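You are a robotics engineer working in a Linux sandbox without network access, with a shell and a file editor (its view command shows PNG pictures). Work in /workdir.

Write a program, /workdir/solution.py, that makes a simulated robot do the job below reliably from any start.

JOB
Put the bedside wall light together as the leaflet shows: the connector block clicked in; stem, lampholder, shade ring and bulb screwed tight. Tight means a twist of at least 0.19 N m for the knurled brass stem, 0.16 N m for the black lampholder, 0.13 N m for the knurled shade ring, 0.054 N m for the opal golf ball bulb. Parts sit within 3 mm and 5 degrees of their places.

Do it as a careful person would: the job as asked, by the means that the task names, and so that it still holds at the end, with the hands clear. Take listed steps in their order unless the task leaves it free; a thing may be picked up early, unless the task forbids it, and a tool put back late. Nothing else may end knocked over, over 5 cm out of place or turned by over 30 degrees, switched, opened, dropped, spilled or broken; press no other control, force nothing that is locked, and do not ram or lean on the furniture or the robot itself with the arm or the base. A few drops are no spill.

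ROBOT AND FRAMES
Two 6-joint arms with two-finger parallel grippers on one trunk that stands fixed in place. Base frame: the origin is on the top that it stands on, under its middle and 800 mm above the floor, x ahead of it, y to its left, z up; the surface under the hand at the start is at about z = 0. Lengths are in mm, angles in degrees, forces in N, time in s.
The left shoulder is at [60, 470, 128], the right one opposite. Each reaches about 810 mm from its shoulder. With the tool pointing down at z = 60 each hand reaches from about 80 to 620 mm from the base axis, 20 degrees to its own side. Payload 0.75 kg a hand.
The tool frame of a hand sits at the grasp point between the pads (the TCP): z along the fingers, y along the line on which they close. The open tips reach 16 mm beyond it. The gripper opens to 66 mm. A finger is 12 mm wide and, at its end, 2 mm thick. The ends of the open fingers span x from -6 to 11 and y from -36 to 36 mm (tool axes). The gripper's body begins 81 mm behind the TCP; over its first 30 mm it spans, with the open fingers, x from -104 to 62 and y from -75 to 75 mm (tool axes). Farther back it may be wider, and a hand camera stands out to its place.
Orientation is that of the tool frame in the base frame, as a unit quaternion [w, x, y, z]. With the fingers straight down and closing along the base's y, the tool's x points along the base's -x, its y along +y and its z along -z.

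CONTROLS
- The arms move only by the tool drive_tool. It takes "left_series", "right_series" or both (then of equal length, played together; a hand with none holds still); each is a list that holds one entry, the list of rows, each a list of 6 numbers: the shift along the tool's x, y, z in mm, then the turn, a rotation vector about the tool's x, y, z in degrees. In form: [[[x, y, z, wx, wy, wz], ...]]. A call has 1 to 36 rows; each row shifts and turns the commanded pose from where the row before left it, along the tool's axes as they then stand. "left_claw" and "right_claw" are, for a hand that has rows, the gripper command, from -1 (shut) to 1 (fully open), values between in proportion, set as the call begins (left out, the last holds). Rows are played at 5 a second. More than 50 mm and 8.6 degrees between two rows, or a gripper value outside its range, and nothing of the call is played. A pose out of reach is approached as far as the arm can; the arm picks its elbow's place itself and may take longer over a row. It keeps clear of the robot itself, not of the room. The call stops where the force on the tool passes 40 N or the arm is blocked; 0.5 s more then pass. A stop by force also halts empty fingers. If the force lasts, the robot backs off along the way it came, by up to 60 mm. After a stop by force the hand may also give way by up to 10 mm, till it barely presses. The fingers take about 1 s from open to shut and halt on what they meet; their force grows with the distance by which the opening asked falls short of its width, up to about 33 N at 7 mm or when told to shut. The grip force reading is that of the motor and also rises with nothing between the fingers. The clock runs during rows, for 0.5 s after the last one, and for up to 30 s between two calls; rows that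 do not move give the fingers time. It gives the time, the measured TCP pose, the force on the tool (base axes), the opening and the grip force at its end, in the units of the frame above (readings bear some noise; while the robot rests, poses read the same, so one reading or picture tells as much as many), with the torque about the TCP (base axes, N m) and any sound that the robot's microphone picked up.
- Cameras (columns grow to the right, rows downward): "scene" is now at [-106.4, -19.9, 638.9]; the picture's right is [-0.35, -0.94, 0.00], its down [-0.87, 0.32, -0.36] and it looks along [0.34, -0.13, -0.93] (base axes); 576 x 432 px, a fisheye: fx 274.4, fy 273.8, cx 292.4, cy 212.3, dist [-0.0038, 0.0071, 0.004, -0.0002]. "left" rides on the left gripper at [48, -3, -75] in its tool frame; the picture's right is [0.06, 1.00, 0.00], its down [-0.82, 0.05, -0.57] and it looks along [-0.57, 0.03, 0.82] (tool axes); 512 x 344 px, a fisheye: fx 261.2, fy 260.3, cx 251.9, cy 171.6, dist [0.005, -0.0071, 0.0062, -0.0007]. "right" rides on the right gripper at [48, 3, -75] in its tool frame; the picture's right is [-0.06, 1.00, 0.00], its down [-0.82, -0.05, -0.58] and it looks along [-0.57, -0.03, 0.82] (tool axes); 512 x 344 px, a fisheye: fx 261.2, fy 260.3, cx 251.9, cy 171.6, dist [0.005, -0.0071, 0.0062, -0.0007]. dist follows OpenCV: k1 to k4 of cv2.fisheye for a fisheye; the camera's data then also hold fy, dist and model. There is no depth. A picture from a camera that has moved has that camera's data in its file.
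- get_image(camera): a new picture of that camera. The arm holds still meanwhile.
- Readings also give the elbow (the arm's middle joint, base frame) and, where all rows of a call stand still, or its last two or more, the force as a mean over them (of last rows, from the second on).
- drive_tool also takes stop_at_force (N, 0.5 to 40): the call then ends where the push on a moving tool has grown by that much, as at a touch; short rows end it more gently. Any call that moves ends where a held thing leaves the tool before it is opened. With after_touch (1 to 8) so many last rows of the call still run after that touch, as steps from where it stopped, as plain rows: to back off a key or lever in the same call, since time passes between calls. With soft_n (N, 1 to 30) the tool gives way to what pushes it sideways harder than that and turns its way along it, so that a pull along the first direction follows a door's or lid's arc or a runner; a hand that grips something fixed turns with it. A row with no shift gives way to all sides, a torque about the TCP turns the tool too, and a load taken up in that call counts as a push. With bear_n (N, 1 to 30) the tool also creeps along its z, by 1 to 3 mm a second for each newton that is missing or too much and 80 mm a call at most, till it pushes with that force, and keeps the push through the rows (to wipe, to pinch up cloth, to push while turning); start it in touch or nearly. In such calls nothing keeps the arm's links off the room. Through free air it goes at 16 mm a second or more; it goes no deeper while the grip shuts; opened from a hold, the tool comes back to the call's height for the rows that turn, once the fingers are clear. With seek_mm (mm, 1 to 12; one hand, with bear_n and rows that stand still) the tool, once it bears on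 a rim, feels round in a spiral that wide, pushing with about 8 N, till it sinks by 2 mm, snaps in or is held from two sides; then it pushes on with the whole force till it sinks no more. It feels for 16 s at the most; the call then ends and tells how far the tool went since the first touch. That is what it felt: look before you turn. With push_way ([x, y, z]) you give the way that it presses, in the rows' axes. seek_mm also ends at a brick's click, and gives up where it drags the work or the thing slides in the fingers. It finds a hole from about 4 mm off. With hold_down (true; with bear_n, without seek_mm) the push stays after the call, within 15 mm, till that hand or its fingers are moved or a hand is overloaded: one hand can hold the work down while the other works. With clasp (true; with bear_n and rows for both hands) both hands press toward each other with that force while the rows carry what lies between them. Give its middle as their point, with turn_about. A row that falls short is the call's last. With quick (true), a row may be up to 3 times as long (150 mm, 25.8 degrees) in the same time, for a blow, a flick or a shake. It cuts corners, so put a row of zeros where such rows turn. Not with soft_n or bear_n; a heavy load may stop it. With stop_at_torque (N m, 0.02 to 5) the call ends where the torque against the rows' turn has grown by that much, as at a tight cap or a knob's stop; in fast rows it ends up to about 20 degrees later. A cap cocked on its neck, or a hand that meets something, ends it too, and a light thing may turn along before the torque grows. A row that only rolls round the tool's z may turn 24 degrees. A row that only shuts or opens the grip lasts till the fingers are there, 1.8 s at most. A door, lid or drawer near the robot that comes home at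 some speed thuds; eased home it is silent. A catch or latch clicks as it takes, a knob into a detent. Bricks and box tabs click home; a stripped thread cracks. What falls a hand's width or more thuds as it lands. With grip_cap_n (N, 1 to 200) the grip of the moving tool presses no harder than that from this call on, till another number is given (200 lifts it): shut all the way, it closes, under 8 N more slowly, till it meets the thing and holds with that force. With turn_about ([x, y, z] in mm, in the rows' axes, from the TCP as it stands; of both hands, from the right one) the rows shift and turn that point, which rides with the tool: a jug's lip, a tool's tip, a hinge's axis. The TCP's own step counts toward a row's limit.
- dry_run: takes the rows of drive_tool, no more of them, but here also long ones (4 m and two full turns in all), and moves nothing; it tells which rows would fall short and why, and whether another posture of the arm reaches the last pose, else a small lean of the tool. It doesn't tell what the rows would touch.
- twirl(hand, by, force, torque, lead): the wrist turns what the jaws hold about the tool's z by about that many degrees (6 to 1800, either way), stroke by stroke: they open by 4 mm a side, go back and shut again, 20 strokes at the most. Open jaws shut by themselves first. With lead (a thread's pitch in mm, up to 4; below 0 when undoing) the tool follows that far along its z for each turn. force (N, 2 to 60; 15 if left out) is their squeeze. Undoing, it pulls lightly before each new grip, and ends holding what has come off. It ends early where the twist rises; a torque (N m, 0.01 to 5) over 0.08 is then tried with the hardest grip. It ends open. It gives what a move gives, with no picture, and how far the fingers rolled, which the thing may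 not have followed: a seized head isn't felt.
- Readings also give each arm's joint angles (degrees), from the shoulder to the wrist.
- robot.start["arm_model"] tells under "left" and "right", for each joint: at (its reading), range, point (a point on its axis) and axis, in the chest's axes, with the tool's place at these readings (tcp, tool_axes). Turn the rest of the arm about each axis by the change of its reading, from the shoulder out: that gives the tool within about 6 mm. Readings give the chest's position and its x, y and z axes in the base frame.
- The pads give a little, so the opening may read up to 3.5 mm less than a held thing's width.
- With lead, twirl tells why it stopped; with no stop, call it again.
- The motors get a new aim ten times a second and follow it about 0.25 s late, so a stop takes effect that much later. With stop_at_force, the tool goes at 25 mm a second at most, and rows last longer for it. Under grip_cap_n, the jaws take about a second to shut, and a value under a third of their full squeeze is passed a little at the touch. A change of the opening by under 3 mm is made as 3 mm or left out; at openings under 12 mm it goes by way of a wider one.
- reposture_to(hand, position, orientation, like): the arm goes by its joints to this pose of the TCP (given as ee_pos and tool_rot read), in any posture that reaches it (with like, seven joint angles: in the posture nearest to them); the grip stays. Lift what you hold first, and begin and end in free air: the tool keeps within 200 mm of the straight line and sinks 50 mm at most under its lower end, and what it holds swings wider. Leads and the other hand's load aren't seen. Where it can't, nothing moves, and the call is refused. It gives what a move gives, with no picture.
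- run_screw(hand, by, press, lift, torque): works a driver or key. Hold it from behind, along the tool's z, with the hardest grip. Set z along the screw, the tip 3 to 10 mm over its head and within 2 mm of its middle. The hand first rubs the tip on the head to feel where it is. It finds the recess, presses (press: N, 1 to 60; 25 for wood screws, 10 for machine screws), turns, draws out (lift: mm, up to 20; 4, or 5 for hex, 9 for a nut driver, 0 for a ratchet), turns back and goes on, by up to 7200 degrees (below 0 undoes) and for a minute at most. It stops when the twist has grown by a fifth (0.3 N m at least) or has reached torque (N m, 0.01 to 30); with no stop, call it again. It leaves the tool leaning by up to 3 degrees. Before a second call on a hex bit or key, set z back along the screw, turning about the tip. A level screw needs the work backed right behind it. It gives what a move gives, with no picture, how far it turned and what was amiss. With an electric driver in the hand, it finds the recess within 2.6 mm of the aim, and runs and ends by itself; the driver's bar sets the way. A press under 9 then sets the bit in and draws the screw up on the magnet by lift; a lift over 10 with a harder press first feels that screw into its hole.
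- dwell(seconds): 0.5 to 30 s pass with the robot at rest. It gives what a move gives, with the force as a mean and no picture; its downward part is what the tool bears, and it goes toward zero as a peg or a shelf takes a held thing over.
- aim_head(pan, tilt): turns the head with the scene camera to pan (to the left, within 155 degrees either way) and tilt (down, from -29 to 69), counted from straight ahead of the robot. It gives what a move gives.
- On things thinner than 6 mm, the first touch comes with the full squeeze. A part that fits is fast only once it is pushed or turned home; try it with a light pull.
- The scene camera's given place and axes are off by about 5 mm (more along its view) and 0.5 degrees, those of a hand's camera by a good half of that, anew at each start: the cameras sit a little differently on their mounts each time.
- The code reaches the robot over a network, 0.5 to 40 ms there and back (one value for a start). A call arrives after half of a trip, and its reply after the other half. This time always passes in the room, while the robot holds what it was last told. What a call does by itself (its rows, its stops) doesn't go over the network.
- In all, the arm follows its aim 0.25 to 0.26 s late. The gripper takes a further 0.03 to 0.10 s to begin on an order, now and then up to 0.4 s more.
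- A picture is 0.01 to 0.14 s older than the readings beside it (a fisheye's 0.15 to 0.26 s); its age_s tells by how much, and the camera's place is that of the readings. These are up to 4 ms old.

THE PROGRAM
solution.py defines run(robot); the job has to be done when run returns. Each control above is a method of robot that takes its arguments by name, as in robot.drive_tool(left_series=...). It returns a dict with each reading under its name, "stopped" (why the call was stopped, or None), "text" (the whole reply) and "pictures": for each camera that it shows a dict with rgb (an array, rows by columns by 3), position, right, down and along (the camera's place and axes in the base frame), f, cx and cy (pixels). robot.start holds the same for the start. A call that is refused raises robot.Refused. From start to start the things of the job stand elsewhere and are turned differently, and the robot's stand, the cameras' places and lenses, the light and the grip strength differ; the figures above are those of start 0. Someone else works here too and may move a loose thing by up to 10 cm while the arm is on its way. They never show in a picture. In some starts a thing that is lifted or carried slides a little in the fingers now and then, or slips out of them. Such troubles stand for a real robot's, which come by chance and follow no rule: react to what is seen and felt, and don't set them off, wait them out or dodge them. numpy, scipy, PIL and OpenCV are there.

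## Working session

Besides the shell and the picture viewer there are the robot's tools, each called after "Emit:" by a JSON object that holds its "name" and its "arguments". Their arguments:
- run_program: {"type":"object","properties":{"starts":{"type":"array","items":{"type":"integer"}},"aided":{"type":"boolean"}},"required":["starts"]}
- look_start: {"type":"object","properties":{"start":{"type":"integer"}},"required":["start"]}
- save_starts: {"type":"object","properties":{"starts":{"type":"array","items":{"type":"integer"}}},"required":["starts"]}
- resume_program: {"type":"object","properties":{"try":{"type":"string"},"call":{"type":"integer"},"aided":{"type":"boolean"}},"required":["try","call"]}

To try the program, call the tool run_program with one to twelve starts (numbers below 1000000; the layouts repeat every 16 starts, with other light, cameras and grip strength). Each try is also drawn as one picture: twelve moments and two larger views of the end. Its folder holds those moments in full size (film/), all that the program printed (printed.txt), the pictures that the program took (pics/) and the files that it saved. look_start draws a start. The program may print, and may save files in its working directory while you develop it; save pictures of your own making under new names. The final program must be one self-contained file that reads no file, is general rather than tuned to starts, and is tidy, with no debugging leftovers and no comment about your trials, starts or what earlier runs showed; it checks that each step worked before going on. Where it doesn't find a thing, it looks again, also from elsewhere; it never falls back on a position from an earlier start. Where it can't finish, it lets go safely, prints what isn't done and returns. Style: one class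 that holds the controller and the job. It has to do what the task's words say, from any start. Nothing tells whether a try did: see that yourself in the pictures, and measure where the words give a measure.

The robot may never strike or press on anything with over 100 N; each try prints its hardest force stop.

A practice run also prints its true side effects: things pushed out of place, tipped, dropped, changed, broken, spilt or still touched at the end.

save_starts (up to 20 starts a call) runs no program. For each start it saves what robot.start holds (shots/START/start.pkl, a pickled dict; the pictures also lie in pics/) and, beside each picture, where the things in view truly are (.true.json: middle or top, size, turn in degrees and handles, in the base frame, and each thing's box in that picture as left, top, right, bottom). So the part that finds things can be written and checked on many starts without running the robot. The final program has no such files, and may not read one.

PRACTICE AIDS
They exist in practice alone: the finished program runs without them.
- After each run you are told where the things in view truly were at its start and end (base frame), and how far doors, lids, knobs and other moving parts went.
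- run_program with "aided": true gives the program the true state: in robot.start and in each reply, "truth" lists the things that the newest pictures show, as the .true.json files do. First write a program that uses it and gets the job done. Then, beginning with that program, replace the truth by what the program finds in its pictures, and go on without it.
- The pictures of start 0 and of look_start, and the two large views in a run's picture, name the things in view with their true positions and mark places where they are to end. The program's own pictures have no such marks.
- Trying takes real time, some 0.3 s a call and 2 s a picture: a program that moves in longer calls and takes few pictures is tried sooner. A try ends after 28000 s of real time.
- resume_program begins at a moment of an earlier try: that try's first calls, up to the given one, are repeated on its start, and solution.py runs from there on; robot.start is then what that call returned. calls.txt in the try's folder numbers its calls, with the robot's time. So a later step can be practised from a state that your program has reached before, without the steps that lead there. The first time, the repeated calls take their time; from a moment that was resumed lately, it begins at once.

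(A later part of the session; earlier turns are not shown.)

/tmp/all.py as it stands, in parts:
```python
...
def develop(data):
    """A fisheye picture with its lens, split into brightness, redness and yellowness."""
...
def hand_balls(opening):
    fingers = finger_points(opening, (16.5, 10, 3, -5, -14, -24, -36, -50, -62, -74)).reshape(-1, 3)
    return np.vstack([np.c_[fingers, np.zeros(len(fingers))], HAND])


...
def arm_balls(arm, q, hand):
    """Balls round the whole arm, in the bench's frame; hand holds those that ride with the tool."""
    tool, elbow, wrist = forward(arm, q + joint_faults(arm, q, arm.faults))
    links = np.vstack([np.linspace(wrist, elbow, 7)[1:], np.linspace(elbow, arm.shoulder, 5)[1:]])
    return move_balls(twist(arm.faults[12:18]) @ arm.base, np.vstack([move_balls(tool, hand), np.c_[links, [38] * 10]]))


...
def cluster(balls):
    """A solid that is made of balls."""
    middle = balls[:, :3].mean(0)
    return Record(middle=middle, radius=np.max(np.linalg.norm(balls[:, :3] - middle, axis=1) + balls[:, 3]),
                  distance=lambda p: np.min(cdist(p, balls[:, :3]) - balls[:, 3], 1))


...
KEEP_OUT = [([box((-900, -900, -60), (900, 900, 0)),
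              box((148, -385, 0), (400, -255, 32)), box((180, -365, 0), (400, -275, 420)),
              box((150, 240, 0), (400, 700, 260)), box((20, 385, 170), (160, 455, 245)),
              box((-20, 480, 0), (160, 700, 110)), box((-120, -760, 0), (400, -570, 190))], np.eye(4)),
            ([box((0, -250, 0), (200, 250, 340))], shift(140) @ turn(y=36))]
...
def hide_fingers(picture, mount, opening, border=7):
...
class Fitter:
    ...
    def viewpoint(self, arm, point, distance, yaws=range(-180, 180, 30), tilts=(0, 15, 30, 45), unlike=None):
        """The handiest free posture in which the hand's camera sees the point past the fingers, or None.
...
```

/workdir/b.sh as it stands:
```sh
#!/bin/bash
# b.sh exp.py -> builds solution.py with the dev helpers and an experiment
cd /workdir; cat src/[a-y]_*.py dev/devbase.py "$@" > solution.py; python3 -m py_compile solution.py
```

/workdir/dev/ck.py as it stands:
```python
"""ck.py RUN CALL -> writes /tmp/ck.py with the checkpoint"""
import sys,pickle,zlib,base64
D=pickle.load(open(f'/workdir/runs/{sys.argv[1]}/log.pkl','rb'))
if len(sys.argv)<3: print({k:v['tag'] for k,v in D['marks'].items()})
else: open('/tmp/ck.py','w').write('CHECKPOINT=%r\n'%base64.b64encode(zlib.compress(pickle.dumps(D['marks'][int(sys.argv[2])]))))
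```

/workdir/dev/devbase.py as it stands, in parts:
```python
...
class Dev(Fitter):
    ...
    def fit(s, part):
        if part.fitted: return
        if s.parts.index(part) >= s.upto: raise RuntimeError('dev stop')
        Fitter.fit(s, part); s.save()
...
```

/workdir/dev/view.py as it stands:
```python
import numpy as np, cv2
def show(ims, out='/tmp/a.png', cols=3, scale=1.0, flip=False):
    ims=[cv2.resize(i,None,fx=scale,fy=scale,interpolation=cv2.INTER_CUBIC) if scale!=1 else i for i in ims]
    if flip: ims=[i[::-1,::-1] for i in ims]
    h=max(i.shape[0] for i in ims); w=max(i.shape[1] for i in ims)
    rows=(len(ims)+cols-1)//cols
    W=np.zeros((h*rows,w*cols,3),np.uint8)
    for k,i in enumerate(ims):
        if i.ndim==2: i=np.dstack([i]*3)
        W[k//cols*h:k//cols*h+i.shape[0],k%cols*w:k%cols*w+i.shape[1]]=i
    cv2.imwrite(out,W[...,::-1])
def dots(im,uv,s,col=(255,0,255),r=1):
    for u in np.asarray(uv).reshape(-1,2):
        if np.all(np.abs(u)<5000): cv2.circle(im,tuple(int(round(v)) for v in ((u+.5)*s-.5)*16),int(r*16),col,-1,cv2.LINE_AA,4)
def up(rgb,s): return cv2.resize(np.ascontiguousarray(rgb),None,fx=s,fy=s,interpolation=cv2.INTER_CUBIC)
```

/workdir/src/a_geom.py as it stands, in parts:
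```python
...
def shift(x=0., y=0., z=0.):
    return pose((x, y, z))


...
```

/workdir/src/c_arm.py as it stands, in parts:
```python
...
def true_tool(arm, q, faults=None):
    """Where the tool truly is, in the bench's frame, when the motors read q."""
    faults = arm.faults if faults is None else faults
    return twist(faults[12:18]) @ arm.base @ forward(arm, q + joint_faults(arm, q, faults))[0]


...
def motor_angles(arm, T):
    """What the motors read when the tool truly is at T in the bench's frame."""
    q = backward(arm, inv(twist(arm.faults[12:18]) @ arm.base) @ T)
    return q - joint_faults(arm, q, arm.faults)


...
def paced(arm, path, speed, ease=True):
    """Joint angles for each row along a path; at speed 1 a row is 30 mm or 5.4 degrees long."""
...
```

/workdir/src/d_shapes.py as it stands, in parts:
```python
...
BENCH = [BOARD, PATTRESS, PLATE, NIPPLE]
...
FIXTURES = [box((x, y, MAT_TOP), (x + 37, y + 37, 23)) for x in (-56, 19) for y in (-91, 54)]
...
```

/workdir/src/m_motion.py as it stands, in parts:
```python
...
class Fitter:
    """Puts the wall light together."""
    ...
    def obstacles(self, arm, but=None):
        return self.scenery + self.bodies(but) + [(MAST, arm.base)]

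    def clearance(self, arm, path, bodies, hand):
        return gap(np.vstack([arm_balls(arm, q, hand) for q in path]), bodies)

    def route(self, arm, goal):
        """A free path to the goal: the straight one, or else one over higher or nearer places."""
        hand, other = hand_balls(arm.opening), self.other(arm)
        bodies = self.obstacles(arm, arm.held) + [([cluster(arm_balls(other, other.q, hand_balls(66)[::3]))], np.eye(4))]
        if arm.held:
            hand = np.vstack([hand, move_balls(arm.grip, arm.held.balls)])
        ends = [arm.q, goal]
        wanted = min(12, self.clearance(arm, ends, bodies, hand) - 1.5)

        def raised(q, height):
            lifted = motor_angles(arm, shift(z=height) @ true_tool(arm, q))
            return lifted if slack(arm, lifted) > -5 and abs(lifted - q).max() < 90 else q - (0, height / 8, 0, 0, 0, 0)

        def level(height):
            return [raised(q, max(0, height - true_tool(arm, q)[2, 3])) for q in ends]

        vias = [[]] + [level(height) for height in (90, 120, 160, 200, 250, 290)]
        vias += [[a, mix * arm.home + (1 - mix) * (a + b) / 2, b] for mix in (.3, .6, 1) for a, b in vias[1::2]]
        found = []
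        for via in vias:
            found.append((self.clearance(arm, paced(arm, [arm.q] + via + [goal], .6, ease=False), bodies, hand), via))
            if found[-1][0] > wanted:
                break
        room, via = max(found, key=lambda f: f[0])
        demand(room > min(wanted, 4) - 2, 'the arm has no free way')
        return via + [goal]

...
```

```bash
cd /workdir; cut -c1-230 runs/010_start0/log.txt
```

```text
   0    0 > find_bench
   5   12  - park  
   6   16  - park  
   7   16 < find_bench  <[266.7 -14.5   0.0] t0.0 h0> 
   8   16 - survey  
              connector block: mine [-108.4  198.3   19.0] t0.4 ERR [0.6 1.3 0.0] t0 y-117 leads 1 
              brass cover: mine [-15.0 210.3  24.8] t0.3 ERR [ 0.0  0.3 -0.2] t0 y-90 leads 1 
              stem: mine [-105.5    8.5   24.0] t90.0 ERR [ 0.5 -1.5 -1.0] t90 y-1 leads 2 
              cup: mine [ 66.0 133.0  19.4] t0.1 ERR [ 1.0 -0.0 -0.6] t0 y-23 leads 1 
              lampholder: mine [101.0 215.1  30.4] t101.5 ERR [ 0.0  0.1 -0.6] t102 y139 leads 2 
              shade: mine [  44.4 -195.7   24.3] t0.2 ERR [-0.6 -0.7 -0.7] t0 y-90 leads 1 
              shade ring: mine [  -0.2 -313.7   17.4] t0.1 ERR [-1.2 -0.7 -1.6] t0 y-8 leads 2 
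              bulb: mine [ 108.9 -311.5   35.0] t92.3 ERR [-1.1  1.5  5.0] t75 y170 leads 3 cpu 5
   8   16 > learn_arms
  10   25  . snap right [-66.2 -40.1 205.1] SIGHT sd [4.4 4.0] [ 4.4 -0.1] True
  12   29  . snap right [-10.8  49.9 214.7] SIGHT sd [3.7 2.8] [ 4.9 -2.4] True
  14   34  . snap right [ -58.7 -124.1  161.6] SIGHT sd [3.5 2.5] [ 6.1 -3.4] True
  16   38  . snap right [ 23.4 -68.6 210.4] SIGHT sd [3.4 2.4] [ 6.0 -3.2] True
  18   43  . snap right [ -90.4 -109.7  157.8] SIGHT sd [3.3 2.3] [ 6.2 -2.4] True
  20   46  . snap right [ -6.5 -54.3 217.9] SIGHT sd [3.3 2.1] [ 6.0 -2.9] True
  21   50  - park  
  23   54  . snap left [-65.0  43.0 209.9] SIGHT sd [4.5 3.9] [3.1 1.6] True
  25   58  . snap left [-14.4 -53.8 217.6] SIGHT sd [3.9 2.7] [ 5.9 -1.2] True
  27   64  . snap left [-54.6 128.3 164.2] SIGHT sd [3.6 2.4] [ 5.2 -1.9] True
  29   68  . snap left [ 27.6  65.2 212.7] SIGHT sd [3.5 2.3] [ 4.1 -1.7] True
  31   72  . snap left [-85.1 116.2 156.3] SIGHT sd [3.5 2.2] [ 4.0 -1.9] True
  33   76  . snap left [ -0.8  53.2 217.8] SIGHT sd [3.4 2.1] [ 4.0 -1.9] True
  33   76 < learn_arms  
   left 6 [-0.2 -0.3 -0.2  1.4 -0.9 -5.6  2.1 -1.2 -1.9 -0.1 -0.1 -0.0  4.0 -1.9  1.1 -0.1  0.4  0.5  0.0  0.3] 
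   right 6 [-0.1 -0.0 -0.0 -0.8  0.5  2.3  3.3 -1.3 -1.1  0.0  0.1  0.0  6.0 -2.9  0.1  0.0  0.1  0.6  0.0  0.1] clip 34.2 cpu 3
  33   76 > fit connector block
  33   76  == MARK connector block
  33   76  > find connector block
  34   80    - park  
  35   80   - survey  
              connector block: mine [-108.5  198.3   19.0] t0.5 ERR [0.5 1.3 0.0] t0 y-117 leads 1 
              brass cover: mine [-15.0 210.3  24.8] t0.2 ERR [ 0.0  0.3 -0.2] t0 y-90 leads 1 
              stem: mine [-106.0    8.7   24.1] t90.1 ERR [ 0.0 -1.3 -0.9] t90 y-1 leads 2 
              cup: mine [ 66.1 133.2  19.4] t0.1 ERR [ 1.1  0.2 -0.6] t0 y-23 leads 1 
              lampholder: mine [101.2 215.4  30.3] t101.4 ERR [ 0.2  0.4 -0.7] t102 y139 leads 2 
              shade: mine [  44.5 -195.7   24.2] t0.2 ERR [-0.5 -0.7 -0.8] t0 y-90 leads 1 
              shade ring: mine [  -0.3 -313.7   17.3] t0.1 ERR [-1.3 -0.7 -1.7] t0 y-8 leads 2 
              bulb: mine [ 109.0 -311.5   35.1] t92.2 ERR [-1.0  1.5  5.1] t75 y170 leads 4 cpu 6
  35   80   > locate connector block [-108.5  198.3   19.0]
  37   88    . snap left [-110.4  238.0  156.2] SIGHT sd [3.4 2.1] [ 4.0 -2.0] True
  39   94    . snap left [-129.2  161.5  155.4]  sd [3.4 2.1] [ 4.0 -2.0] True
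  39   94   < locate True connector block: mine [-109.0  197.3   19.4] t0.0 ERR [0.0 0.3 0.4] t0 y-117 
  39   94  < find  cpu 8
  39   94  - choose_move move(left tilt 0 w 18 final True <[-109.0  197.3   12.3] t0.0 h-117> -> <[ 0.0 34.2 32.1] t0.0 h-90>) 
  39   94  > track_lamp left
  39   94  < track_lamp  
  39   94  > pick connector block move(left tilt 0 w 18 final True <[-109.0  197.3   12.3] t0.0 h-117> -> <[ 0.0 34.2 32.1] t0.0 h-90>)
  41  102    . snap left [-88.8 239.7 152.1]  sd [3.4 2.1] [ 4.0 -2.0] True
  41  102   - confirm (<[-109.2  197.2   12.7] t0.4 h-117>,0.5) [l [-109.8  194.9   77.6] t0 r39 o66.0 F[-1.6  5.0  0.3] tw-0.02] connector block: mine [-109.3  197.1   19.7] t0.4 ERR [-0.3  0.1  0.7] t0 y-117 
  43  104    . snap left [-89.2 240.3 123.1]  sd [3.4 2.1] [ 4.0 -2.0] True
  43  104   - confirm (<[-109.0  197.7   13.1] t0.6 h-117>,0.7) [l [-110.1  196.0   47.8] t1 r38 o66.0 F[ 0.7 -0.2  4.1] tw0.05] connector block: mine [-109.0  197.6   20.1] t0.6 ERR [-0.0  0.6  1.1] t0 y-117 
  46  110   - shut  [l [-110.0  195.9   34.5] t1 r37 o16.7 F[ 1.5 -0.9  8.1] tw0.02] 
  48  112    . snap left [-90.1 239.8 138.6]  sd [3.4 2.1] [ 4.0 -2.0] True
  48  112   - measure_held fit(0.90 of 55 x[ 0.3 -0.1  0.2  0.1 -0.4 -0.2]) connector block: mine [-109.7  198.5   48.8] t0.4 ERR [0.3 0.5 0.8] t0 y-116 grip <[ 1.9 -0.2 21.6] t179.2 h180> 
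  48  112  < pick  
  48  112  > install connector block move(left tilt 0 w 18 final True <[-109.0  197.3   12.3] t0.0 h-117> -> <[ 0.0 34.2 32.1] t0.0 h-90>)
  48  112   > insert left connector block <[ 0.0 34.2 32.1] t0.0 h-90>
  50  115      . snap left [ -2.8  80.5 147.6] SIGHT sd [3.4 2.0] [ 3.8 -1.5] True
  50  115     - measure_held fit(0.89 of 55 x[ 0.2 -0.0  0.1  0.0 -0.2 -0.1]) connector block: mine [-1.0 33.8 58.5] t0.6 ERR [-0.0  0.8  0.5] t1 y-90 grip <[ 2.1 -0.2 21.6] t179.0 h180> 
  50  115    - carry  [l [-1.0 31.4 73.0] t1 r18 foot [-1.0 33.7 51.4] t0.6 o16.7 F[-3.1  9.1 -0.2] tw-0.01] 
  55  121    - hover  [l [ 0.1 31.5 60.4] t1 r18 foot [ 0.1 34.0 38.8] t0.2 o16.7 F[ 4.6 -9.9  0.4] tw0.00] 
  56  123    - lower <[-0.9 33.3 36.8] t0.5 h-90> [l [-0.8 31.0 58.4] t0 r18 foot [-0.9 33.3 36.8] t0.5 o16.7 F[ 0.8 -3.2 15.1] tw-0.02] 
  58  124     . snap left [ -0.0  79.3 136.8] SIGHT sd [3.4 2.0] [ 4.1 -1.8] True
  58  124    - measure_held fit(0.89 of 56 x[ 0.1  0.0  0.0  0.1  0.3 -0.2]) connector block: mine [ 1.4 33.6 47.1] t0.4 ERR [0.4 0.6 1.1] t0 y-90 grip <[ 2.2 -0.2 21.7] t179.2 h180> 
  62  129    - hover  [l [-0.3 31.8 60.7] t1 r18 foot [-0.3 34.3 39.1] t0.1 o16.7 F[ 0.2  1.8 -2.5] tw0.01] 
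  63  131    - lower <[-0.5 33.9 36.2] t0.1 h-90> [l [-0.5 31.5 57.8] t1 r19 foot [-0.5 33.9 36.2] t0.1 o16.7 F[ 1.5 -3.8 13.4] tw-0.01] 
  65  132     . snap left [  0.4  80.0 137.6] SIGHT sd [3.4 1.9] [ 3.9 -1.7] True
  65  132    - measure_held fit(0.87 of 56 x[ 0.0  0.0 -0.2 -0.0 -0.2 -0.0]) connector block: mine [ 1.5 34.0 48.4] t0.0 ERR [0.5 1.0 0.4] t0 y-90 grip <[ 2.2 -0.2 21.5] t179.1 h180> 
  73  140    - hover  [l [ 0.3 31.7 60.7] t1 r19 foot [ 0.2 34.3 39.3] t0.2 o16.7 F[-1.6  3.2 -2.6] tw0.02] 
  74  142    - lower <[ 0.8 34.7 34.2] t0.1 h-90> [l [ 0.8 32.1 55.7] t1 r18 foot [ 0.8 34.7 34.2] t0.1 o16.7 F[-0.1  0.6  2.6] tw-0.00] 
  74  142   < insert <[ 0.8 34.7 32.1] t0.0 h-90> [l [ 0.8 32.1 55.7] t1 r18 foot [ 0.8 34.7 34.2] t0.1 o16.7 F[-0.1  0.6  2.6] tw-0.00] 
  74  142   > click_in left connector block <[ 0.8 34.7 32.1] t0.0 h-90>
  76  143     !! None | snap
  76  145    - press True [l [ 1.1 32.0 54.4] t1 r19 foot [ 1.1 34.5 33.0] t0.1 o16.7 F[-1.0 -0.2 14.1] tw-0.02] 
  78  148    - release  [l [ 1.2 32.2 54.2] t1 r19 o33.8 F[-0.2  0.2  1.9] tw-0.02] 
  80  152    - withdraw  [l [  1.8  30.1 101.3] t0 r19 o65.7 F[-0.3 -1.9 -3.5] tw0.01] 
  80  152   < click_in  [l [  1.8  30.1 101.3] t0 r19 o65.7 F[-0.3 -1.9 -3.5] tw0.01] 
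  80  152  < install True 
  80  152  > check_seat connector block
  82  153   . snap left [-21.4 121.7 162.3] SIGHT sd [3.4 2.0] [ 3.6 -1.1] True
  84  159   . snap left [-42.4  43.9 185.4] SIGHT sd [3.4 2.0] [ 3.6 -1.0] True
  84  159  < check_seat  connector block: mine [-0.1 34.1 40.3] t0.6 ERR [-0.1  0.1  1.3] t0 y-90 
  84  159 < fit  cpu 10
  84  159 > fit brass cover
  84  159  == MARK brass cover
  84  159  > find brass cover
  85  165    - park  
  86  165   - survey  
              brass cover: mine [-14.9 210.1  24.8] t0.4 ERR [ 0.1  0.1 -0.2] t0 y-90 leads 1 
              stem: mine [-105.5    8.5   24.0] t90.1 ERR [ 0.5 -1.5 -1.0] t90 y-1 leads 2 
              cup: mine [ 65.9 132.9  19.4] t0.1 ERR [ 0.9 -0.1 -0.6] t0 y-23 leads 1 
              lampholder: mine [101.0 215.2  30.4] t101.3 ERR [-0.0  0.2 -0.6] t102 y139 leads 2 
              shade: mine [  44.6 -195.6   24.2] t0.2 ERR [-0.4 -0.6 -0.8] t0 y-90 leads 1 
              shade ring: mine [  -0.2 -313.4   17.4] t0.2 ERR [-1.2 -0.4 -1.6] t0 y-8 leads 3 
              bulb: mine [ 108.9 -311.4   35.0] t92.3 ERR [-1.1  1.6  5.0] t75 y170 leads 3 cpu 4
  86  165   > locate brass cover [-14.9 210.1  24.8]
  88  172    . snap left [-43.3 256.6 210.7] SIGHT sd [3.4 1.8] [ 3.8 -1.8] True
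  90  178    . snap left [-14.1 156.0 210.2]  sd [3.4 1.8] [ 3.8 -1.8] True
  90  178   < locate True brass cover: mine [-15.7 210.5  25.3] t0.0 ERR [-0.7  0.5  0.3] t0 y-90 
  90  178  < find  cpu 5
  90  178  - choose_move move(left tilt 0 w 56 final True <[-15.7 210.5  12.3] t0.0 h-90> -> <[ 0.0  0.0 30.0] t0.0 h-90>) 
  90  178  > track_lamp left
  90  178  < track_lamp  
  90  178  > pick brass cover move(left tilt 0 w 56 final True <[-15.7 210.5  12.3] t0.0 h-90> -> <[ 0.0  0.0 30.0] t0.0 h-90>)
  92  185    . snap left [-16.9 258.5 155.7] SIGHT sd [3.4 1.8] [ 3.7 -1.8] True
  92  185   - confirm (<[-15.8 211.1  12.7] t0.1 h-90>,0.8) [l [-15.4 209.3  81.4] t0 r28 o65.7 F[-1.2  2.1  1.4] tw0.03] brass cover: mine [-15.8 211.2  25.7] t0.1 ERR [-0.8  1.2  0.7] t0 y-90 
  94  186    . snap left [-16.7 258.0 138.1] SIGHT sd [3.4 1.8] [ 3.7 -1.9] True
  94  186   - confirm (<[-15.7 211.0  12.6] t0.2 h-90>,0.2) [l [-15.3 208.2  63.6] t0 r29 o65.7 F[1.1 0.2 3.5] tw-0.03] brass cover: mine [-15.7 211.1  25.6] t0.2 ERR [-0.7  1.1  0.6] t0 y-90 
  97  192   - shut  [l [-15.2 209.1  38.4] t0 r29 o55.2 F[-1.3  2.6  1.6] tw0.02] 
  99  194    . snap left [-16.0 258.7 140.3] SIGHT sd [3.4 1.8] [ 3.6 -1.9] True
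  99  194   - measure_held fit(0.77 of 70 x[ 0.7 -0.1 -0.2 -0.0  0.1  0.1]) brass cover: mine [-15.6 211.6  53.3] t0.2 ERR [-0.6  1.6  0.3] t0 y-90 grip <[ 2.8 -0.1 25.6] t179.7 h180> 
  99  194  < pick  
  99  194  > install brass cover move(left tilt 0 w 56 final True <[-15.7 210.5  12.3] t0.0 h-90> -> <[ 0.0  0.0 30.0] t0.0 h-90>)
  99  194   > insert left brass cover <[ 0.0  0.0 30.0] t0.0 h-90>
 101  198      . snap left [ -0.5  48.2 157.2]  sd [3.4 1.8] [ 3.6 -1.9] True
 101  198     - measure_held fit(0.79 of 70 x[-0.0  0.0 -0.1  0.0 -0.0 -0.0]) brass cover: mine [ 0.3  1.1 70.1] t0.1 ERR [0.3 2.1 0.1] t0 y-90 grip <[ 2.7 -0.1 25.5] t179.7 h180> 
 101  198    - carry  [l [ 0.5 -1.5 82.6] t0 r17 foot [ 0.3  1.1 57.1] t0.1 o55.2 F[0.7 0.4 1.0] tw-0.03] 
 104  202    - hover  [l [ 0.6 -2.4 70.6] t0 r17 foot [ 0.4  0.2 45.0] t0.1 o55.2 F[-4.9 10.2 -0.5] tw-0.01] 
 105  204    - lower <[ 0.2  1.1 34.0] t0.3 h-90> [l [ 0.3 -1.7 59.5] t0 r17 foot [ 0.2  1.1 34.0] t0.3 o55.2 F[ 0.6 -2.3  0.9] tw0.07] 
 105  204   < insert <[ 0.2  1.1 30.0] t0.0 h-90> [l [ 0.3 -1.7 59.5] t0 r17 foot [ 0.2  1.1 34.0] t0.3 o55.2 F[ 0.6 -2.3  0.9] tw0.07] 
 106  205   - lower <[-0.4  1.3 30.2] t0.0 h-90> [l [-0.2 -1.3 55.7] t0 r17 foot [-0.4  1.3 30.2] t0.0 o55.2 F[ 1.9 -4.7 13.5] tw0.02] 
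 108  208   - release  [l [ 0.3 -0.5 54.9] t0 r17 o66.0 F[-0.5  0.4  1.9] tw0.03] 
 110  211   - withdraw  [l [ 0.2 -0.7 98.6] t0 r18 o66.0 F[-0.3 -1.5 -3.9] tw-0.01] 
 110  211  < install True 
 110  211  > check_seat brass cover
 112  213   . snap left [-26.6 117.2 207.2] SIGHT sd [3.4 2.0] [ 3.6 -1.4] True
 114  219   . snap left [-56.0  14.9 242.5] SIGHT sd [3.4 1.8] [ 3.2 -1.1] True
 114  219  < check_seat  brass cover: mine [-0.6  0.2 43.5] t0.8 ERR [0.4 0.2 0.5] t0 y-90 
 114  219 < fit  cpu 6
 114  219 > fit stem
 114  219 XX fit dev stop
 115  225 - park  
 115  225 cpu 24.476496266
```

```bash
cd /workdir; sed -i "s/        if s.parts.index(part) >= s.upto: raise RuntimeError('dev stop')/        if s.parts.index(part) >= s.upto: s.mark('stop'); raise RuntimeError('dev stop')/" dev/devbase.py; ./b.sh
```

```text
(no output)
```

Emit:
{"name": "run_program", "arguments": {"starts": [0], "aided": true}}

```text
start 0: the program ran to its end; ended at 278 s after 148 calls; force stops 0; side effects: none; picture: runs/011_start0/film.png
truly, at the start (base frame, mm): brass wall light cover middle [245.0, 200.0, 25.0], turned -90.0 degrees; brass lampholder cup middle [325.0, 123.0, 20.0], turned -23.0 degrees; enamel dish shade middle [305.0, -205.0, 25.0], turned -90.0 degrees; lever connector block middle [151.0, 187.0, 19.0], turned -117.0 degrees; knurled brass stem middle [154.0, 0.0, 25.0], turned -1.0 degrees; black lampholder middle [361.0, 205.0, 31.0], turned 139.0 degrees; knurled shade ring middle [261.0, -323.0, 19.0], turned -8.0 degrees; opal golf ball bulb middle [370.0, -323.0, 30.0], turned 170.0 degrees; arbor press ram middle [475.0, -330.0, 190.0], slid to -0.0 (shut 0.0, open 40.0); fluted dowel middle [475.0, -330.0, 82.0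], slid to 0.0 (shut 0.0, open 25.0); arbor press lever middle [525.0, -378.0, 308.0], turned to -0.0 degrees (shut 0.0, open 100.0); oak wall light pattress middle [260.0, -10.0, 40.0], turned -90.0 degrees; dowel joint block middle [475.0, -330.0, 50.0], turned -90.0 degrees; wall kit board middle [260.0, -10.0, 14.0], turned -90.0 degrees; bedside wall light leaflet middle [524.0, 12.0, 133.0], turned -90.0 degrees; glue gun switch middle [250.0, -620.0, 149.0], turned to -8.0 degrees (shut -8.0, open 8.0)
truly, at the end (base frame, mm): brass wall light cover middle [260.0, -11.0, 43.0], turned -90.0 degrees; brass lampholder cup middle [325.0, 123.0, 20.0], turned -23.0 degrees; enamel dish shade middle [305.0, -205.0, 25.0], turned -90.0 degrees; knurled brass stem middle [154.0, 0.0, 25.0], turned -88.0 degrees; black lampholder middle [361.0, 205.0, 31.0], turned 140.0 degrees; knurled shade ring middle [261.0, -323.0, 19.0], turned -8.0 degrees; opal golf ball bulb middle [370.0, -323.0, 30.0], turned 170.0 degrees; drill driver chuck middle [337.0, 410.0, 208.0], turned to -0.0 degrees (shut 0.0, open 360.0); glue gun switch middle [250.0, -620.0, 149.0], turned to -8.0 degrees (shut -8.0, open 8.0); oak wall light pattress middle [261.0, -11.0, 40.0], turned -90.0 degrees; wall kit board middle [260.0, -10.0, 14.0], turned -90.0 degrees
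truly, parts that move: arbor press ram slides from 0 (shut) to 40 (open) mm: -0 at the start, -0 to -0 on the way, -0 at the end; fluted dowel slides from 0 (shut) to 25 (open) mm: 0 at the start, 0 to 0 on the way, 0 at the end; arbor press lever turns from 0 (shut) to 100 (open) degrees: -0 at the start, -0 to -0 on the way, -0 at the end; glue gun switch turns from -8 (shut) to 8 (open) degrees: -8 at the start, -8 to -8 on the way, -8 at the end; drill driver trigger slides from 0 (shut) to 8 (open) mm: -0 at the start, -0 to -0 on the way, -0 at the end; drill driver battery release button slides from 0 (shut) to 4 (open) mm: -0 at the start, -0 to -0 on the way, -0 at the end; glue gun trigger slides from 0 (shut) to 12 (open) mm: -0 at the start, -0 to -0 on the way, -0 at the end; drill driver chuck turns from 0 (shut) to 360 (open) degrees: -0 at the start, -0 to -0 on the way, -0 at the end
connector block: fitted
brass cover: fitted
stem: the arm has no free way
stem: the arm has no free way
stem: the arm has no free way
stem: the arm has no free way
stem: the arm has no free way
stem: the arm has no free way
stem: the arm has no free way
stem: the arm has no free way
Stopped: the stem could not be fitted.
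Not done: stem, cup, lampholder, shade, shade ring, bulb.
```

```bash
cd /workdir; sed -n '/fit stem/,$p' runs/011_start0/log.txt | cut -c1-230 | head -50
```

```text
 139  244 > fit stem
 139  244  == MARK stem
 139  244  > find stem
 140  250    - park  
 141  250   - survey  
              stem: mine [-120.9    9.8   39.5] t1.1 ERR [-13.9  -1.2  14.5] t90 y-88 leads 2 
              cup: mine [ 64.8 133.3  19.4] t0.4 ERR [ 0.8 -0.7 -0.6] t0 y-23 leads 1 
              lampholder: mine [100.6 215.4  30.3] t101.4 ERR [ 0.6 -0.6 -0.7] t102 y140 leads 2 
              shade: mine [  44.3 -195.3   24.2] t0.2 ERR [ 0.3 -1.3 -0.8] t0 y-90 leads 1 
              shade ring: mine [  -0.3 -313.2   17.4] t0.3 ERR [-0.3 -1.2 -1.6] t0 y-8 leads 3 
              bulb: mine [ 109.2 -311.2   35.0] t92.4 ERR [0.2 0.8 5.0] t74 y170 leads 3 cpu 4
 141  250   > locate stem [-120.9    9.8   39.5]
 141  250   XX locate the arm has no free way
 141  250  > recover None
 141  250  < recover  
 141  250  == MARK stem
 141  250  > find stem
 142  250   - survey  
              stem: mine [-120.7    9.8   39.5] t0.9 ERR [-13.7  -1.2  14.5] t90 y-88 leads 2 
              cup: mine [ 64.8 133.2  19.4] t0.4 ERR [ 0.8 -0.8 -0.6] t0 y-23 leads 1 
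              lampholder: mine [100.6 215.4  30.3] t101.4 ERR [ 0.6 -0.6 -0.7] t102 y140 leads 1 
              shade: mine [  44.3 -195.4   24.2] t0.2 ERR [ 0.3 -1.4 -0.8] t0 y-90 leads 1 
              shade ring: mine [  -0.5 -313.1   17.4] t0.3 ERR [-0.5 -1.1 -1.6] t0 y-8 leads 2 
              bulb: mine [ 109.1 -311.3   35.0] t92.3 ERR [0.1 0.7 5.0] t74 y170 leads 4 cpu 4
 142  250   > locate stem [-120.7    9.8   39.5]
 142  250   XX locate the arm has no free way
 142  250  > recover None
 142  250  < recover  
 142  250  == MARK stem
 142  250  > find stem
 143  250   - survey  
              stem: mine [-120.7    9.7   39.5] t0.9 ERR [-13.7  -1.3  14.5] t90 y-88 leads 2 
              cup: mine [ 65.0 133.3  19.4] t0.4 ERR [ 1.0 -0.7 -0.6] t0 y-23 leads 1 
              lampholder: mine [100.6 215.4  30.3] t101.5 ERR [ 0.6 -0.6 -0.7] t102 y140 leads 2 
              shade: mine [  44.2 -195.4   24.2] t0.3 ERR [ 0.2 -1.4 -0.8] t0 y-90 leads 1 
              shade ring: mine [  -0.3 -313.2   17.4] t0.3 ERR [-0.3 -1.2 -1.6] t0 y-8 leads 3 
              bulb: mine [ 109.1 -311.4   35.0] t92.3 ERR [0.1 0.6 5.0] t74 y170 leads 3 cpu 4
 143  250   > locate stem [-120.7    9.7   39.5]
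 143  250   XX locate the arm has no free way
 143  250  > recover None
 143  250  < recover  
 143  250  == MARK stem
 143  250  > find stem
 144  250   - survey  
              stem: mine [-120.6    9.6   39.5] t0.9 ERR [-13.6  -1.4  14.5] t90 y-88 leads 2 
              cup: mine [ 65.0 133.2  19.4] t0.5 ERR [ 1.0 -0.8 -0.6] t0 y-23 leads 1 
              lampholder: mine [100.4 215.5  30.3] t101.5 ERR [ 0.4 -0.5 -0.7] t102 y140 leads 1 
              shade: mine [  44.2 -195.4   24.2] t0.2 ERR [ 0.2 -1.4 -0.8] t0 y-90 leads 1 
              shade ring: mine [  -0.7 -313.2   17.4] t0.4 ERR [-0.7 -1.2 -1.6] t0 y-8 leads 2 
              bulb: mine [ 109.1 -311.3   35.0] t92.3 ERR [0.1 0.7 5.0] t74 y170 leads 3 cpu 3
```

```bash
cd /workdir; sed -n '/> insert left connector/,/< insert/p' runs/011_start0/log.txt | grep -v snap | cut -c1-200; cat >> dev/lib.py <<'E'
def load_run(run): return pickle.load(open(glob.glob(f'/workdir/runs/{run}*/log.pkl')[0],'rb'))
def load_pic(r):
    d=dict(r.data); d['rgb']=cv2.imdecode(r.png,1); p=develop(d); p.pose=r.pose
    if r.hand!='scene': p.q=r.q
    if hasattr(r,'hidden'): p.hidden=cv2.imdecode(r.hidden,0)
    elif r.hand!='scene': hide_fingers(p,r.mount,r.opening)
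    return p
def offline(D,n):
    c=D['marks'][n]; s=Fitter(Record(start=c['start'],Refused=KeyError))
    for a,d in zip(s.arms,c['arms']): vars(a).update(d); a.held=a.held and [p for p in s.parts if p.name==a.held][0]
    for p,d in zip(s.parts,c['parts']): vars(p).update(d)
    s.parts[0].seat[1,3]=c['clip']; s.scenery=KEEP_OUT+[(BENCH+FIXTURES,np.eye(4))]; s.landmarks=BENCH[1:]; return s
def pic_at(D,n): return [r for r in D['pics'] if r.n==n][0]
E
cat > /tmp/t.py <<'E'
exec(open('/workdir/dev/lib.py').read())
D=load_run('011'); s=offline(D,141); near=np.array([-120.9,9.8,39.5])
for arm in s.arms:
    q=s.viewpoint(arm,near,125+s.parts[2].radius); print(arm.hand,arm.q,q,true_tool(arm,q)[:3,3])
    hand,other=hand_balls(66),s.other(arm)
    bodies=s.obstacles(arm)+[([cluster(arm_balls(other,other.q,hand_balls(66)[::3]))],np.eye(4))]
    for qq in paced(arm,[arm.q,q],2.,ease=False): print(qq,[round(s.clearance(arm,[qq],[b],hand)) for b in bodies])
E
python3 /tmp/t.py
```

```text
  48  111   > insert left connector block <[ 0.0 34.2 32.1] t0.0 h-90>
  50  115     - measure_held fit(0.86 of 54 x[ 0.1  0.0  0.0  0.1 -0.2 -0.1]) connector block: mine [-0.3 34.4 58.7] t0.3 ERR [0.7 0.4 0.7] t0 y-90 grip <[ 2.8 -0.1 21.0] t179.1 h180> 
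  50  115    - carry  [l [-0.1 31.4 72.6] t1 r18 foot [-0.3 34.4 51.7] t0.3 o16.7 F[-3.1  8.8 -0.8] tw-0.02] 
  55  120    - hover  [l [ 0.3 31.1 59.5] t1 r18 foot [ 0.2 34.2 38.6] t0.1 o16.7 F[-0.8  2.3 -4.0] tw-0.00] 
  56  122    - lower <[-0.2 33.6 36.5] t0.3 h-90> [l [-0.2 30.6 57.4] t1 r18 foot [-0.2 33.6 36.5] t0.3 o16.7 F[ 1.4 -1.3 12.6] tw-0.01] 
  58  123    - measure_held fit(0.86 of 57 x[ 0.1  0.0 -0.3  0.1 -0.0 -0.1]) connector block: mine [ 2.1 32.7 49.9] t0.1 ERR [0.1 0.7 0.9] t0 y-90 grip <[ 2.9 -0.1 20.7] t179.1 h180> 
  66  131    - hover  [l [ 0.8 30.5 59.5] t1 r18 foot [ 0.8 33.7 38.8] t0.2 o16.7 F[ 2.5 -5.2  0.3] tw-0.03] 
  67  133    - lower <[-0.1 33.6 36.3] t0.3 h-90> [l [-0.1 30.4 57.0] t1 r18 foot [-0.1 33.6 36.3] t0.3 o16.7 F[ 0.4  0.9 10.2] tw-0.04] 
  69  134    - measure_held fit(0.88 of 57 x[ 0.1 -0.0 -0.1  0.0 -0.1 -0.0]) connector block: mine [ 0.9 33.0 49.0] t0.2 ERR [-0.1  1.0  1.0] t0 y-90 grip <[ 3.0 -0.1 20.6] t179.0 h180> 
  77  142    - hover  [l [ 1.1 30.5 59.9] t1 r18 foot [ 1.0 33.9 39.3] t0.2 o16.7 F[ 1.0 -5.2 -2.7] tw0.05] 
  78  144    - lower <[ 2.5 33.8 36.1] t0.3 h-90> [l [ 2.4 30.5 56.7] t1 r18 foot [ 2.5 33.8 36.1] t0.3 o16.7 F[ 1.8 -4.4 12.7] tw-0.01] 
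  80  145    - measure_held fit(0.88 of 57 x[-0.0  0.0  0.0  0.0  0.2 -0.0]) connector block: mine [-1.2 35.4 48.0] t0.4 ERR [0.8 1.4 1.0] t0 y-90 grip <[ 3.0 -0.0 20.7] t179.2 h180> 
  82  148    - hover  [l [-1.2 32.0 58.8] t1 r18 foot [-1.2 35.3 38.1] t0.1 o16.7 F[ 0.1 -1.1  2.6] tw-0.02] 
  83  149    - lower <[ 0.4 34.9 34.1] t0.3 h-90> [l [ 0.3 31.7 54.8] t1 r18 foot [ 0.4 34.9 34.1] t0.3 o16.7 F[-0.5 -1.5  6.5] tw-0.04] 
  83  149   < insert <[ 0.4 34.9 32.1] t0.0 h-90> [l [ 0.3 31.7 54.8] t1 r18 foot [ 0.4 34.9 34.1] t0.3 o16.7 F[-0.5 -1.5  6.5] tw-0.04] 
left [107.79 -30.04 117.07   0.    92.82   0.73] [80.69 27.74 73.06 -1.87 80.64 -4.09] [-120.4     4.01  114.48]
[103.37 -20.62 109.9   -0.3   90.83  -0.05] [40, 40, 40, 40, 40, 40, 40, 40, 40, 40, 40, 40, 40]
[ 99.17 -11.66 103.07  -0.59  88.94  -0.8 ] [40, 40, 40, 40, 40, 40, 40, 40, 40, 40, 40, 14, 40]
[95.16 -3.11 96.56 -0.87 87.14 -1.52] [40, 40, 40, 40, 40, 40, 40, 40, 40, 40, 40, -32, 40]
[91.33  5.05 90.34 -1.13 85.42 -2.2 ] [40, 40, 40, 40, 40, 40, 40, 40, 40, 40, 40, -27, 40]
[87.66 12.89 84.37 -1.39 83.77 -2.85] [40, 40, 40, 40, 40, 40, 40, 40, 40, 40, 40, -19, 40]
[84.12 20.44 78.62 -1.63 82.18 -3.48] [40, 40, 40, 40, 40, 40, 40, 40, 40, 40, 40, -7, 40]
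[80.69 27.74 73.06 -1.87 80.64 -4.09] [40, 40, 40, 40, 40, 40, 40, 40, 40, 40, 40, 27, 40]
right [108.3  -31.15 117.31  -0.35  93.25   1.41] [ 80.55  26.27  74.77   0.69  78.42 -11.72] [-120.48   15.07  114.1 ]
[103.75 -21.74 110.34  -0.18  90.82  -0.74] [40, 40, 40, 40, 40, 40, 40, 40, 40, 40, 40, 40, 40]
[ 99.43 -12.81 103.73  -0.02  88.51  -2.78] [40, 40, 40, 40, 40, 40, 40, 40, 40, 40, 40, 27, 40]
[95.33 -4.32 97.43  0.14 86.32 -4.72] [40, 40, 40, 40, 40, 40, 40, 40, 40, 40, 40, -16, 40]
[91.41  3.79 91.43  0.28 84.23 -6.58] [40, 40, 40, 40, 40, 40, 40, 40, 40, 40, 40, -21, 40]
[87.66 11.56 85.67  0.42 82.22 -8.35] [40, 40, 40, 40, 40, 40, 40, 40, 40, 40, 40, -7, 40]
[ 84.04  19.04  80.13   0.56  80.29 -10.07] [40, 40, 40, 40, 40, 40, 40, 40, 40, 40, 40, -6, 40]
[ 80.55  26.27  74.77   0.69  78.42 -11.72] [40, 40, 40, 40, 40, 40, 40, 40, 40, 40, 40, 26, 40]
```

```bash
cd /workdir; python3 - <<'E'
p='src/m_motion.py'; s=open(p).read()
s=s.replace("""        vias = [[]] + [level(height) for height in (90, 120, 160, 200, 250, 290)]
        vias += [[a, mix * arm.home + (1 - mix) * (a + b) / 2, b] for mix in (.3, .6, 1) for a, b in vias[1::2]]
""","""        def folded(q, share):
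            return q + share * (arm.home - q) * (0, 1, 1, 1, 1, 0)

        vias = [level(height) for height in (0, 90, 120, 160, 200, 250, 290)]
        vias += [[a, folded(a, share), folded(b, share), b] for share in (.3, .6, 1) for a, b in vias[::2]]
""").replace("the straight one, or else one over higher or nearer places","the straight one, or else a higher one, or one with the arm drawn in")
s=s.replace("""            lifted = motor_angles(arm, shift(z=height) @ true_tool(arm, q))
""","""            lifted = motor_angles(arm, shift(z=height) @ true_tool(arm, q)) if height else q
""")
open(p,'w').write(s)
E
cat > /tmp/t.py <<'E'
exec(open('/workdir/dev/lib.py').read())
D=load_run('011'); s=offline(D,141); near=np.array([-120.9,9.8,39.5])
for arm in s.arms:
    q=s.viewpoint(arm,near,125+s.parts[2].radius); t=time.time(); print(np.array(s.route(arm,q)),time.time()-t)
E
python3 /tmp/t.py; python3 dev/ck.py 011 139; ./b.sh /tmp/ck.py
```

```text
[[107.87 -28.5  105.78   0.03 102.55   1.07]
 [107.87 -29.06 109.14   0.02  99.81   1.07]
 [ 80.69  -5.05  86.24  -1.31  84.47  -4.09]
 [ 80.69   5.81  73.06  -1.87  80.64  -4.09]
 [ 80.69  27.74  73.06  -1.87  80.64  -4.09]] 0.15148353576660156
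[[108.3  -31.15 117.31  -0.35  93.25   1.41]
 [108.3  -30.67 117.12  -0.14  93.32   1.41]
 [ 80.55  -7.7  100.1    0.27  87.39 -11.72]
 [ 80.55  26.27  74.77   0.69  78.42 -11.72]
 [ 80.55  26.27  74.77   0.69  78.42 -11.72]] 0.17139196395874023
Traceback (most recent call last):
  File "/workdir/dev/ck.py", line 3, in <module>
    D=pickle.load(open(f'/workdir/runs/{sys.argv[1]}/log.pkl','rb'))
                  ~~~~^^^^^^^^^^^^^^^^^^^^^^^^^^^^^^^^^^^^^^^^^^^^^
FileNotFoundError: [Errno 2] No such file or directory: '/workdir/runs/011/log.pkl'
cat: /tmp/ck.py: No such file or directory
```

Emit:
{"name": "resume_program", "arguments": {"try": "011_start0", "call": 139, "aided": true}}

```text
start 0: the program crashed; ended at 244 s after 0 calls; force stops 0; side effects: none; picture: runs/012_start0/film.png
truly, at the start (base frame, mm): brass wall light cover middle [245.0, 200.0, 25.0], turned -90.0 degrees; brass lampholder cup middle [325.0, 123.0, 20.0], turned -23.0 degrees; enamel dish shade middle [305.0, -205.0, 25.0], turned -90.0 degrees; lever connector block middle [151.0, 187.0, 19.0], turned -117.0 degrees; knurled brass stem middle [154.0, 0.0, 25.0], turned -1.0 degrees; black lampholder middle [361.0, 205.0, 31.0], turned 139.0 degrees; knurled shade ring middle [261.0, -323.0, 19.0], turned -8.0 degrees; opal golf ball bulb middle [370.0, -323.0, 30.0], turned 170.0 degrees; arbor press ram middle [475.0, -330.0, 190.0], slid to -0.0 (shut 0.0, open 40.0); fluted dowel middle [475.0, -330.0, 82.0], slid to 0.0 (shut 0.0, open 25.0); arbor press lever middle [525.0, -378.0, 308.0], turned to -0.0 degrees (shut 0.0, open 100.0); oak wall light pattress middle [260.0, -10.0, 40.0], turned -90.0 degrees; dowel joint block middle [475.0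, -330.0, 50.0], turned -90.0 degrees; wall kit board middle [260.0, -10.0, 14.0], turned -90.0 degrees; bedside wall light leaflet middle [524.0, 12.0, 133.0], turned -90.0 degrees; glue gun switch middle [250.0, -620.0, 149.0], turned to -8.0 degrees (shut -8.0, open 8.0)
truly, at the end (base frame, mm): brass wall light cover middle [260.0, -11.0, 43.0], turned -90.0 degrees; brass lampholder cup middle [325.0, 123.0, 20.0], turned -23.0 degrees; enamel dish shade middle [305.0, -205.0, 25.0], turned -90.0 degrees; knurled brass stem middle [154.0, 0.0, 25.0], turned -88.0 degrees; black lampholder middle [361.0, 205.0, 31.0], turned 140.0 degrees; knurled shade ring middle [261.0, -323.0, 19.0], turned -8.0 degrees; opal golf ball bulb middle [370.0, -323.0, 30.0], turned 170.0 degrees; oak wall light pattress middle [261.0, -11.0, 40.0], turned -90.0 degrees; wall kit board middle [260.0, -10.0, 14.0], turned -90.0 degrees; bedside wall light leaflet middle [524.0, 12.0, 133.0], turned -90.0 degrees; drill driver chuck middle [337.0, 410.0, 208.0], turned to -0.0 degrees (shut 0.0, open 360.0); laser level switch middle [540.0, 300.0, 88.0], turned to -8.0 degrees (shut -8.0, open 8.0); laser level middle [529.0, 300.0, 43.0], turned -90.0 degrees; arbor press ram middle [475.0, -330.0, 190.0], slid to -0.0 (shut 0.0, open 40.0); glue gun switch middle [250.0, -620.0, 149.0], turned to -8.0 degrees (shut -8.0, open 8.0); fluted dowel middle [475.0, -330.0, 82.0], slid to 0.0 (shut 0.0, open 25.0)
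truly, parts that move: arbor press ram slides from 0 (shut) to 40 (open) mm: -0 at the start, -0 to -0 on the way, -0 at the end; fluted dowel slides from 0 (shut) to 25 (open) mm: 0 at the start, 0 to 0 on the way, 0 at the end; arbor press lever turns from 0 (shut) to 100 (open) degrees: -0 at the start, -0 to -0 on the way, -0 at the end; glue gun switch turns from -8 (shut) to 8 (open) degrees: -8 at the start, -8 to -8 on the way, -8 at the end; drill driver trigger slides from 0 (shut) to 8 (open) mm: -0 at the start, -0 to -0 on the way, -0 at the end; drill driver battery release button slides from 0 (shut) to 4 (open) mm: -0 at the start, -0 to -0 on the way, -0 at the end; glue gun trigger slides from 0 (shut) to 12 (open) mm: -0 at the start, -0 to -0 on the way, -0 at the end; laser level switch turns from -8 (shut) to 8 (open) degrees: -8 at the start, -8 to -8 on the way, -8 at the end
Traceback (most recent call last):
  File "solution.py", line 1792, in run
    d = Dev(robot)
  File "solution.py", line 1723, in __init__
    else: Fitter.__init__(s, s.spy); s.resumed = False
          ~~~~~~~~~~~~~~~^^^^^^^^^^
  File "solution.py", line 969, in __init__
    self.arms = [make_arm(robot.start, hand) for hand in ('left', 'right')]
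                 ~~~~~~~~^^^^^^^^^^^^^^^^^^^
  File "solution.py", line 380, in make_arm
    mount=inv(tool) @ develop(start['pictures'][hand]).given, base=np.eye(4),
                              ~~~~~~~~~~~~~~~~~^^^^^^
KeyError: 'right'
```

```bash
cd /workdir; sed -i "s#open(f'/workdir/runs/{sys.argv\[1\]}/log.pkl','rb')#open(__import__('glob').glob(f'/workdir/runs/{sys.argv[1]}*/log.pkl')[0],'rb')#" dev/ck.py; python3 dev/ck.py 011 139; ./b.sh /tmp/ck.py
```

```text
(no output)
```

Emit:
{"name": "resume_program", "arguments": {"try": "011_start0", "call": 139, "aided": true}}

```text
start 0: the program ran to its end; ended at 1022 s after 405 calls; force stops 0; side effects: none; picture: runs/013_start0/film.png
truly, at the start (base frame, mm): brass wall light cover middle [245.0, 200.0, 25.0], turned -90.0 degrees; brass lampholder cup middle [325.0, 123.0, 20.0], turned -23.0 degrees; enamel dish shade middle [305.0, -205.0, 25.0], turned -90.0 degrees; lever connector block middle [151.0, 187.0, 19.0], turned -117.0 degrees; knurled brass stem middle [154.0, 0.0, 25.0], turned -1.0 degrees; black lampholder middle [361.0, 205.0, 31.0], turned 139.0 degrees; knurled shade ring middle [261.0, -323.0, 19.0], turned -8.0 degrees; opal golf ball bulb middle [370.0, -323.0, 30.0], turned 170.0 degrees; arbor press ram middle [475.0, -330.0, 190.0], slid to -0.0 (shut 0.0, open 40.0); fluted dowel middle [475.0, -330.0, 82.0], slid to 0.0 (shut 0.0, open 25.0); arbor press lever middle [525.0, -378.0, 308.0], turned to -0.0 degrees (shut 0.0, open 100.0); oak wall light pattress middle [260.0, -10.0, 40.0], turned -90.0 degrees; dowel joint block middle [475.0, -330.0, 50.0], turned -90.0 degrees; wall kit board middle [260.0, -10.0, 14.0], turned -90.0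 degrees; bedside wall light leaflet middle [524.0, 12.0, 133.0], turned -90.0 degrees; glue gun switch middle [250.0, -620.0, 149.0], turned to -8.0 degrees (shut -8.0, open 8.0)
truly, at the end (base frame, mm): brass wall light cover middle [258.0, -8.0, 43.0], turned -90.0 degrees; brass lampholder cup middle [325.0, 124.0, 20.0], turned -23.0 degrees; enamel dish shade middle [305.0, -204.0, 25.0], turned -90.0 degrees; knurled brass stem middle [259.0, -8.0, 83.0], turned -165.0 degrees; black lampholder middle [358.0, 203.0, 31.0], turned -178.0 degrees; knurled shade ring middle [261.0, -322.0, 19.0], turned -8.0 degrees; opal golf ball bulb middle [370.0, -322.0, 30.0], turned 172.0 degrees; drill driver chuck middle [337.0, 410.0, 208.0], turned to -0.0 degrees (shut 0.0, open 360.0); glue gun switch middle [250.0, -620.0, 149.0], turned to -8.0 degrees (shut -8.0, open 8.0); oak wall light pattress middle [259.0, -8.0, 40.0], turned -90.0 degrees; wall kit board middle [260.0, -9.0, 14.0], turned -90.0 degrees
truly, parts that move: arbor press ram slides from 0 (shut) to 40 (open) mm: -0 at the start, -0 to -0 on the way, -0 at the end; fluted dowel slides from 0 (shut) to 25 (open) mm: 0 at the start, 0 to 0 on the way, 0 at the end; arbor press lever turns from 0 (shut) to 100 (open) degrees: -0 at the start, -0 to -0 on the way, -0 at the end; glue gun switch turns from -8 (shut) to 8 (open) degrees: -8 at the start, -8 to -8 on the way, -8 at the end; drill driver chuck turns from 0 (shut) to 360 (open) degrees: -0 at the start, -0 to -0 on the way, -0 at the end; laser level switch turns from -8 (shut) to 8 (open) degrees: -8 at the start, -8 to -8 on the way, -8 at the end; drill driver trigger slides from 0 (shut) to 8 (open) mm: -0 at the start, -0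 to -0 on the way, -0 at the end; glue gun trigger slides from 0 (shut) to 12 (open) mm: -0 at the start, -0 to -0 on the way, -0 at the end
connector block: fitted
brass cover: fitted
stem: it is not on the lamp
  return _methods._mean(a, axis=axis, dtype=dtype,
  ret = um.true_divide(
stem: it is nowhere to be seen
stem: it is nowhere to be seen
stem: it is nowhere to be seen
stem: it is nowhere to be seen
stem: it is nowhere to be seen
stem: it is nowhere to be seen
stem: it is nowhere to be seen
Stopped: the stem could not be fitted.
Not done: stem, cup, lampholder, shade, shade ring, bulb.
```

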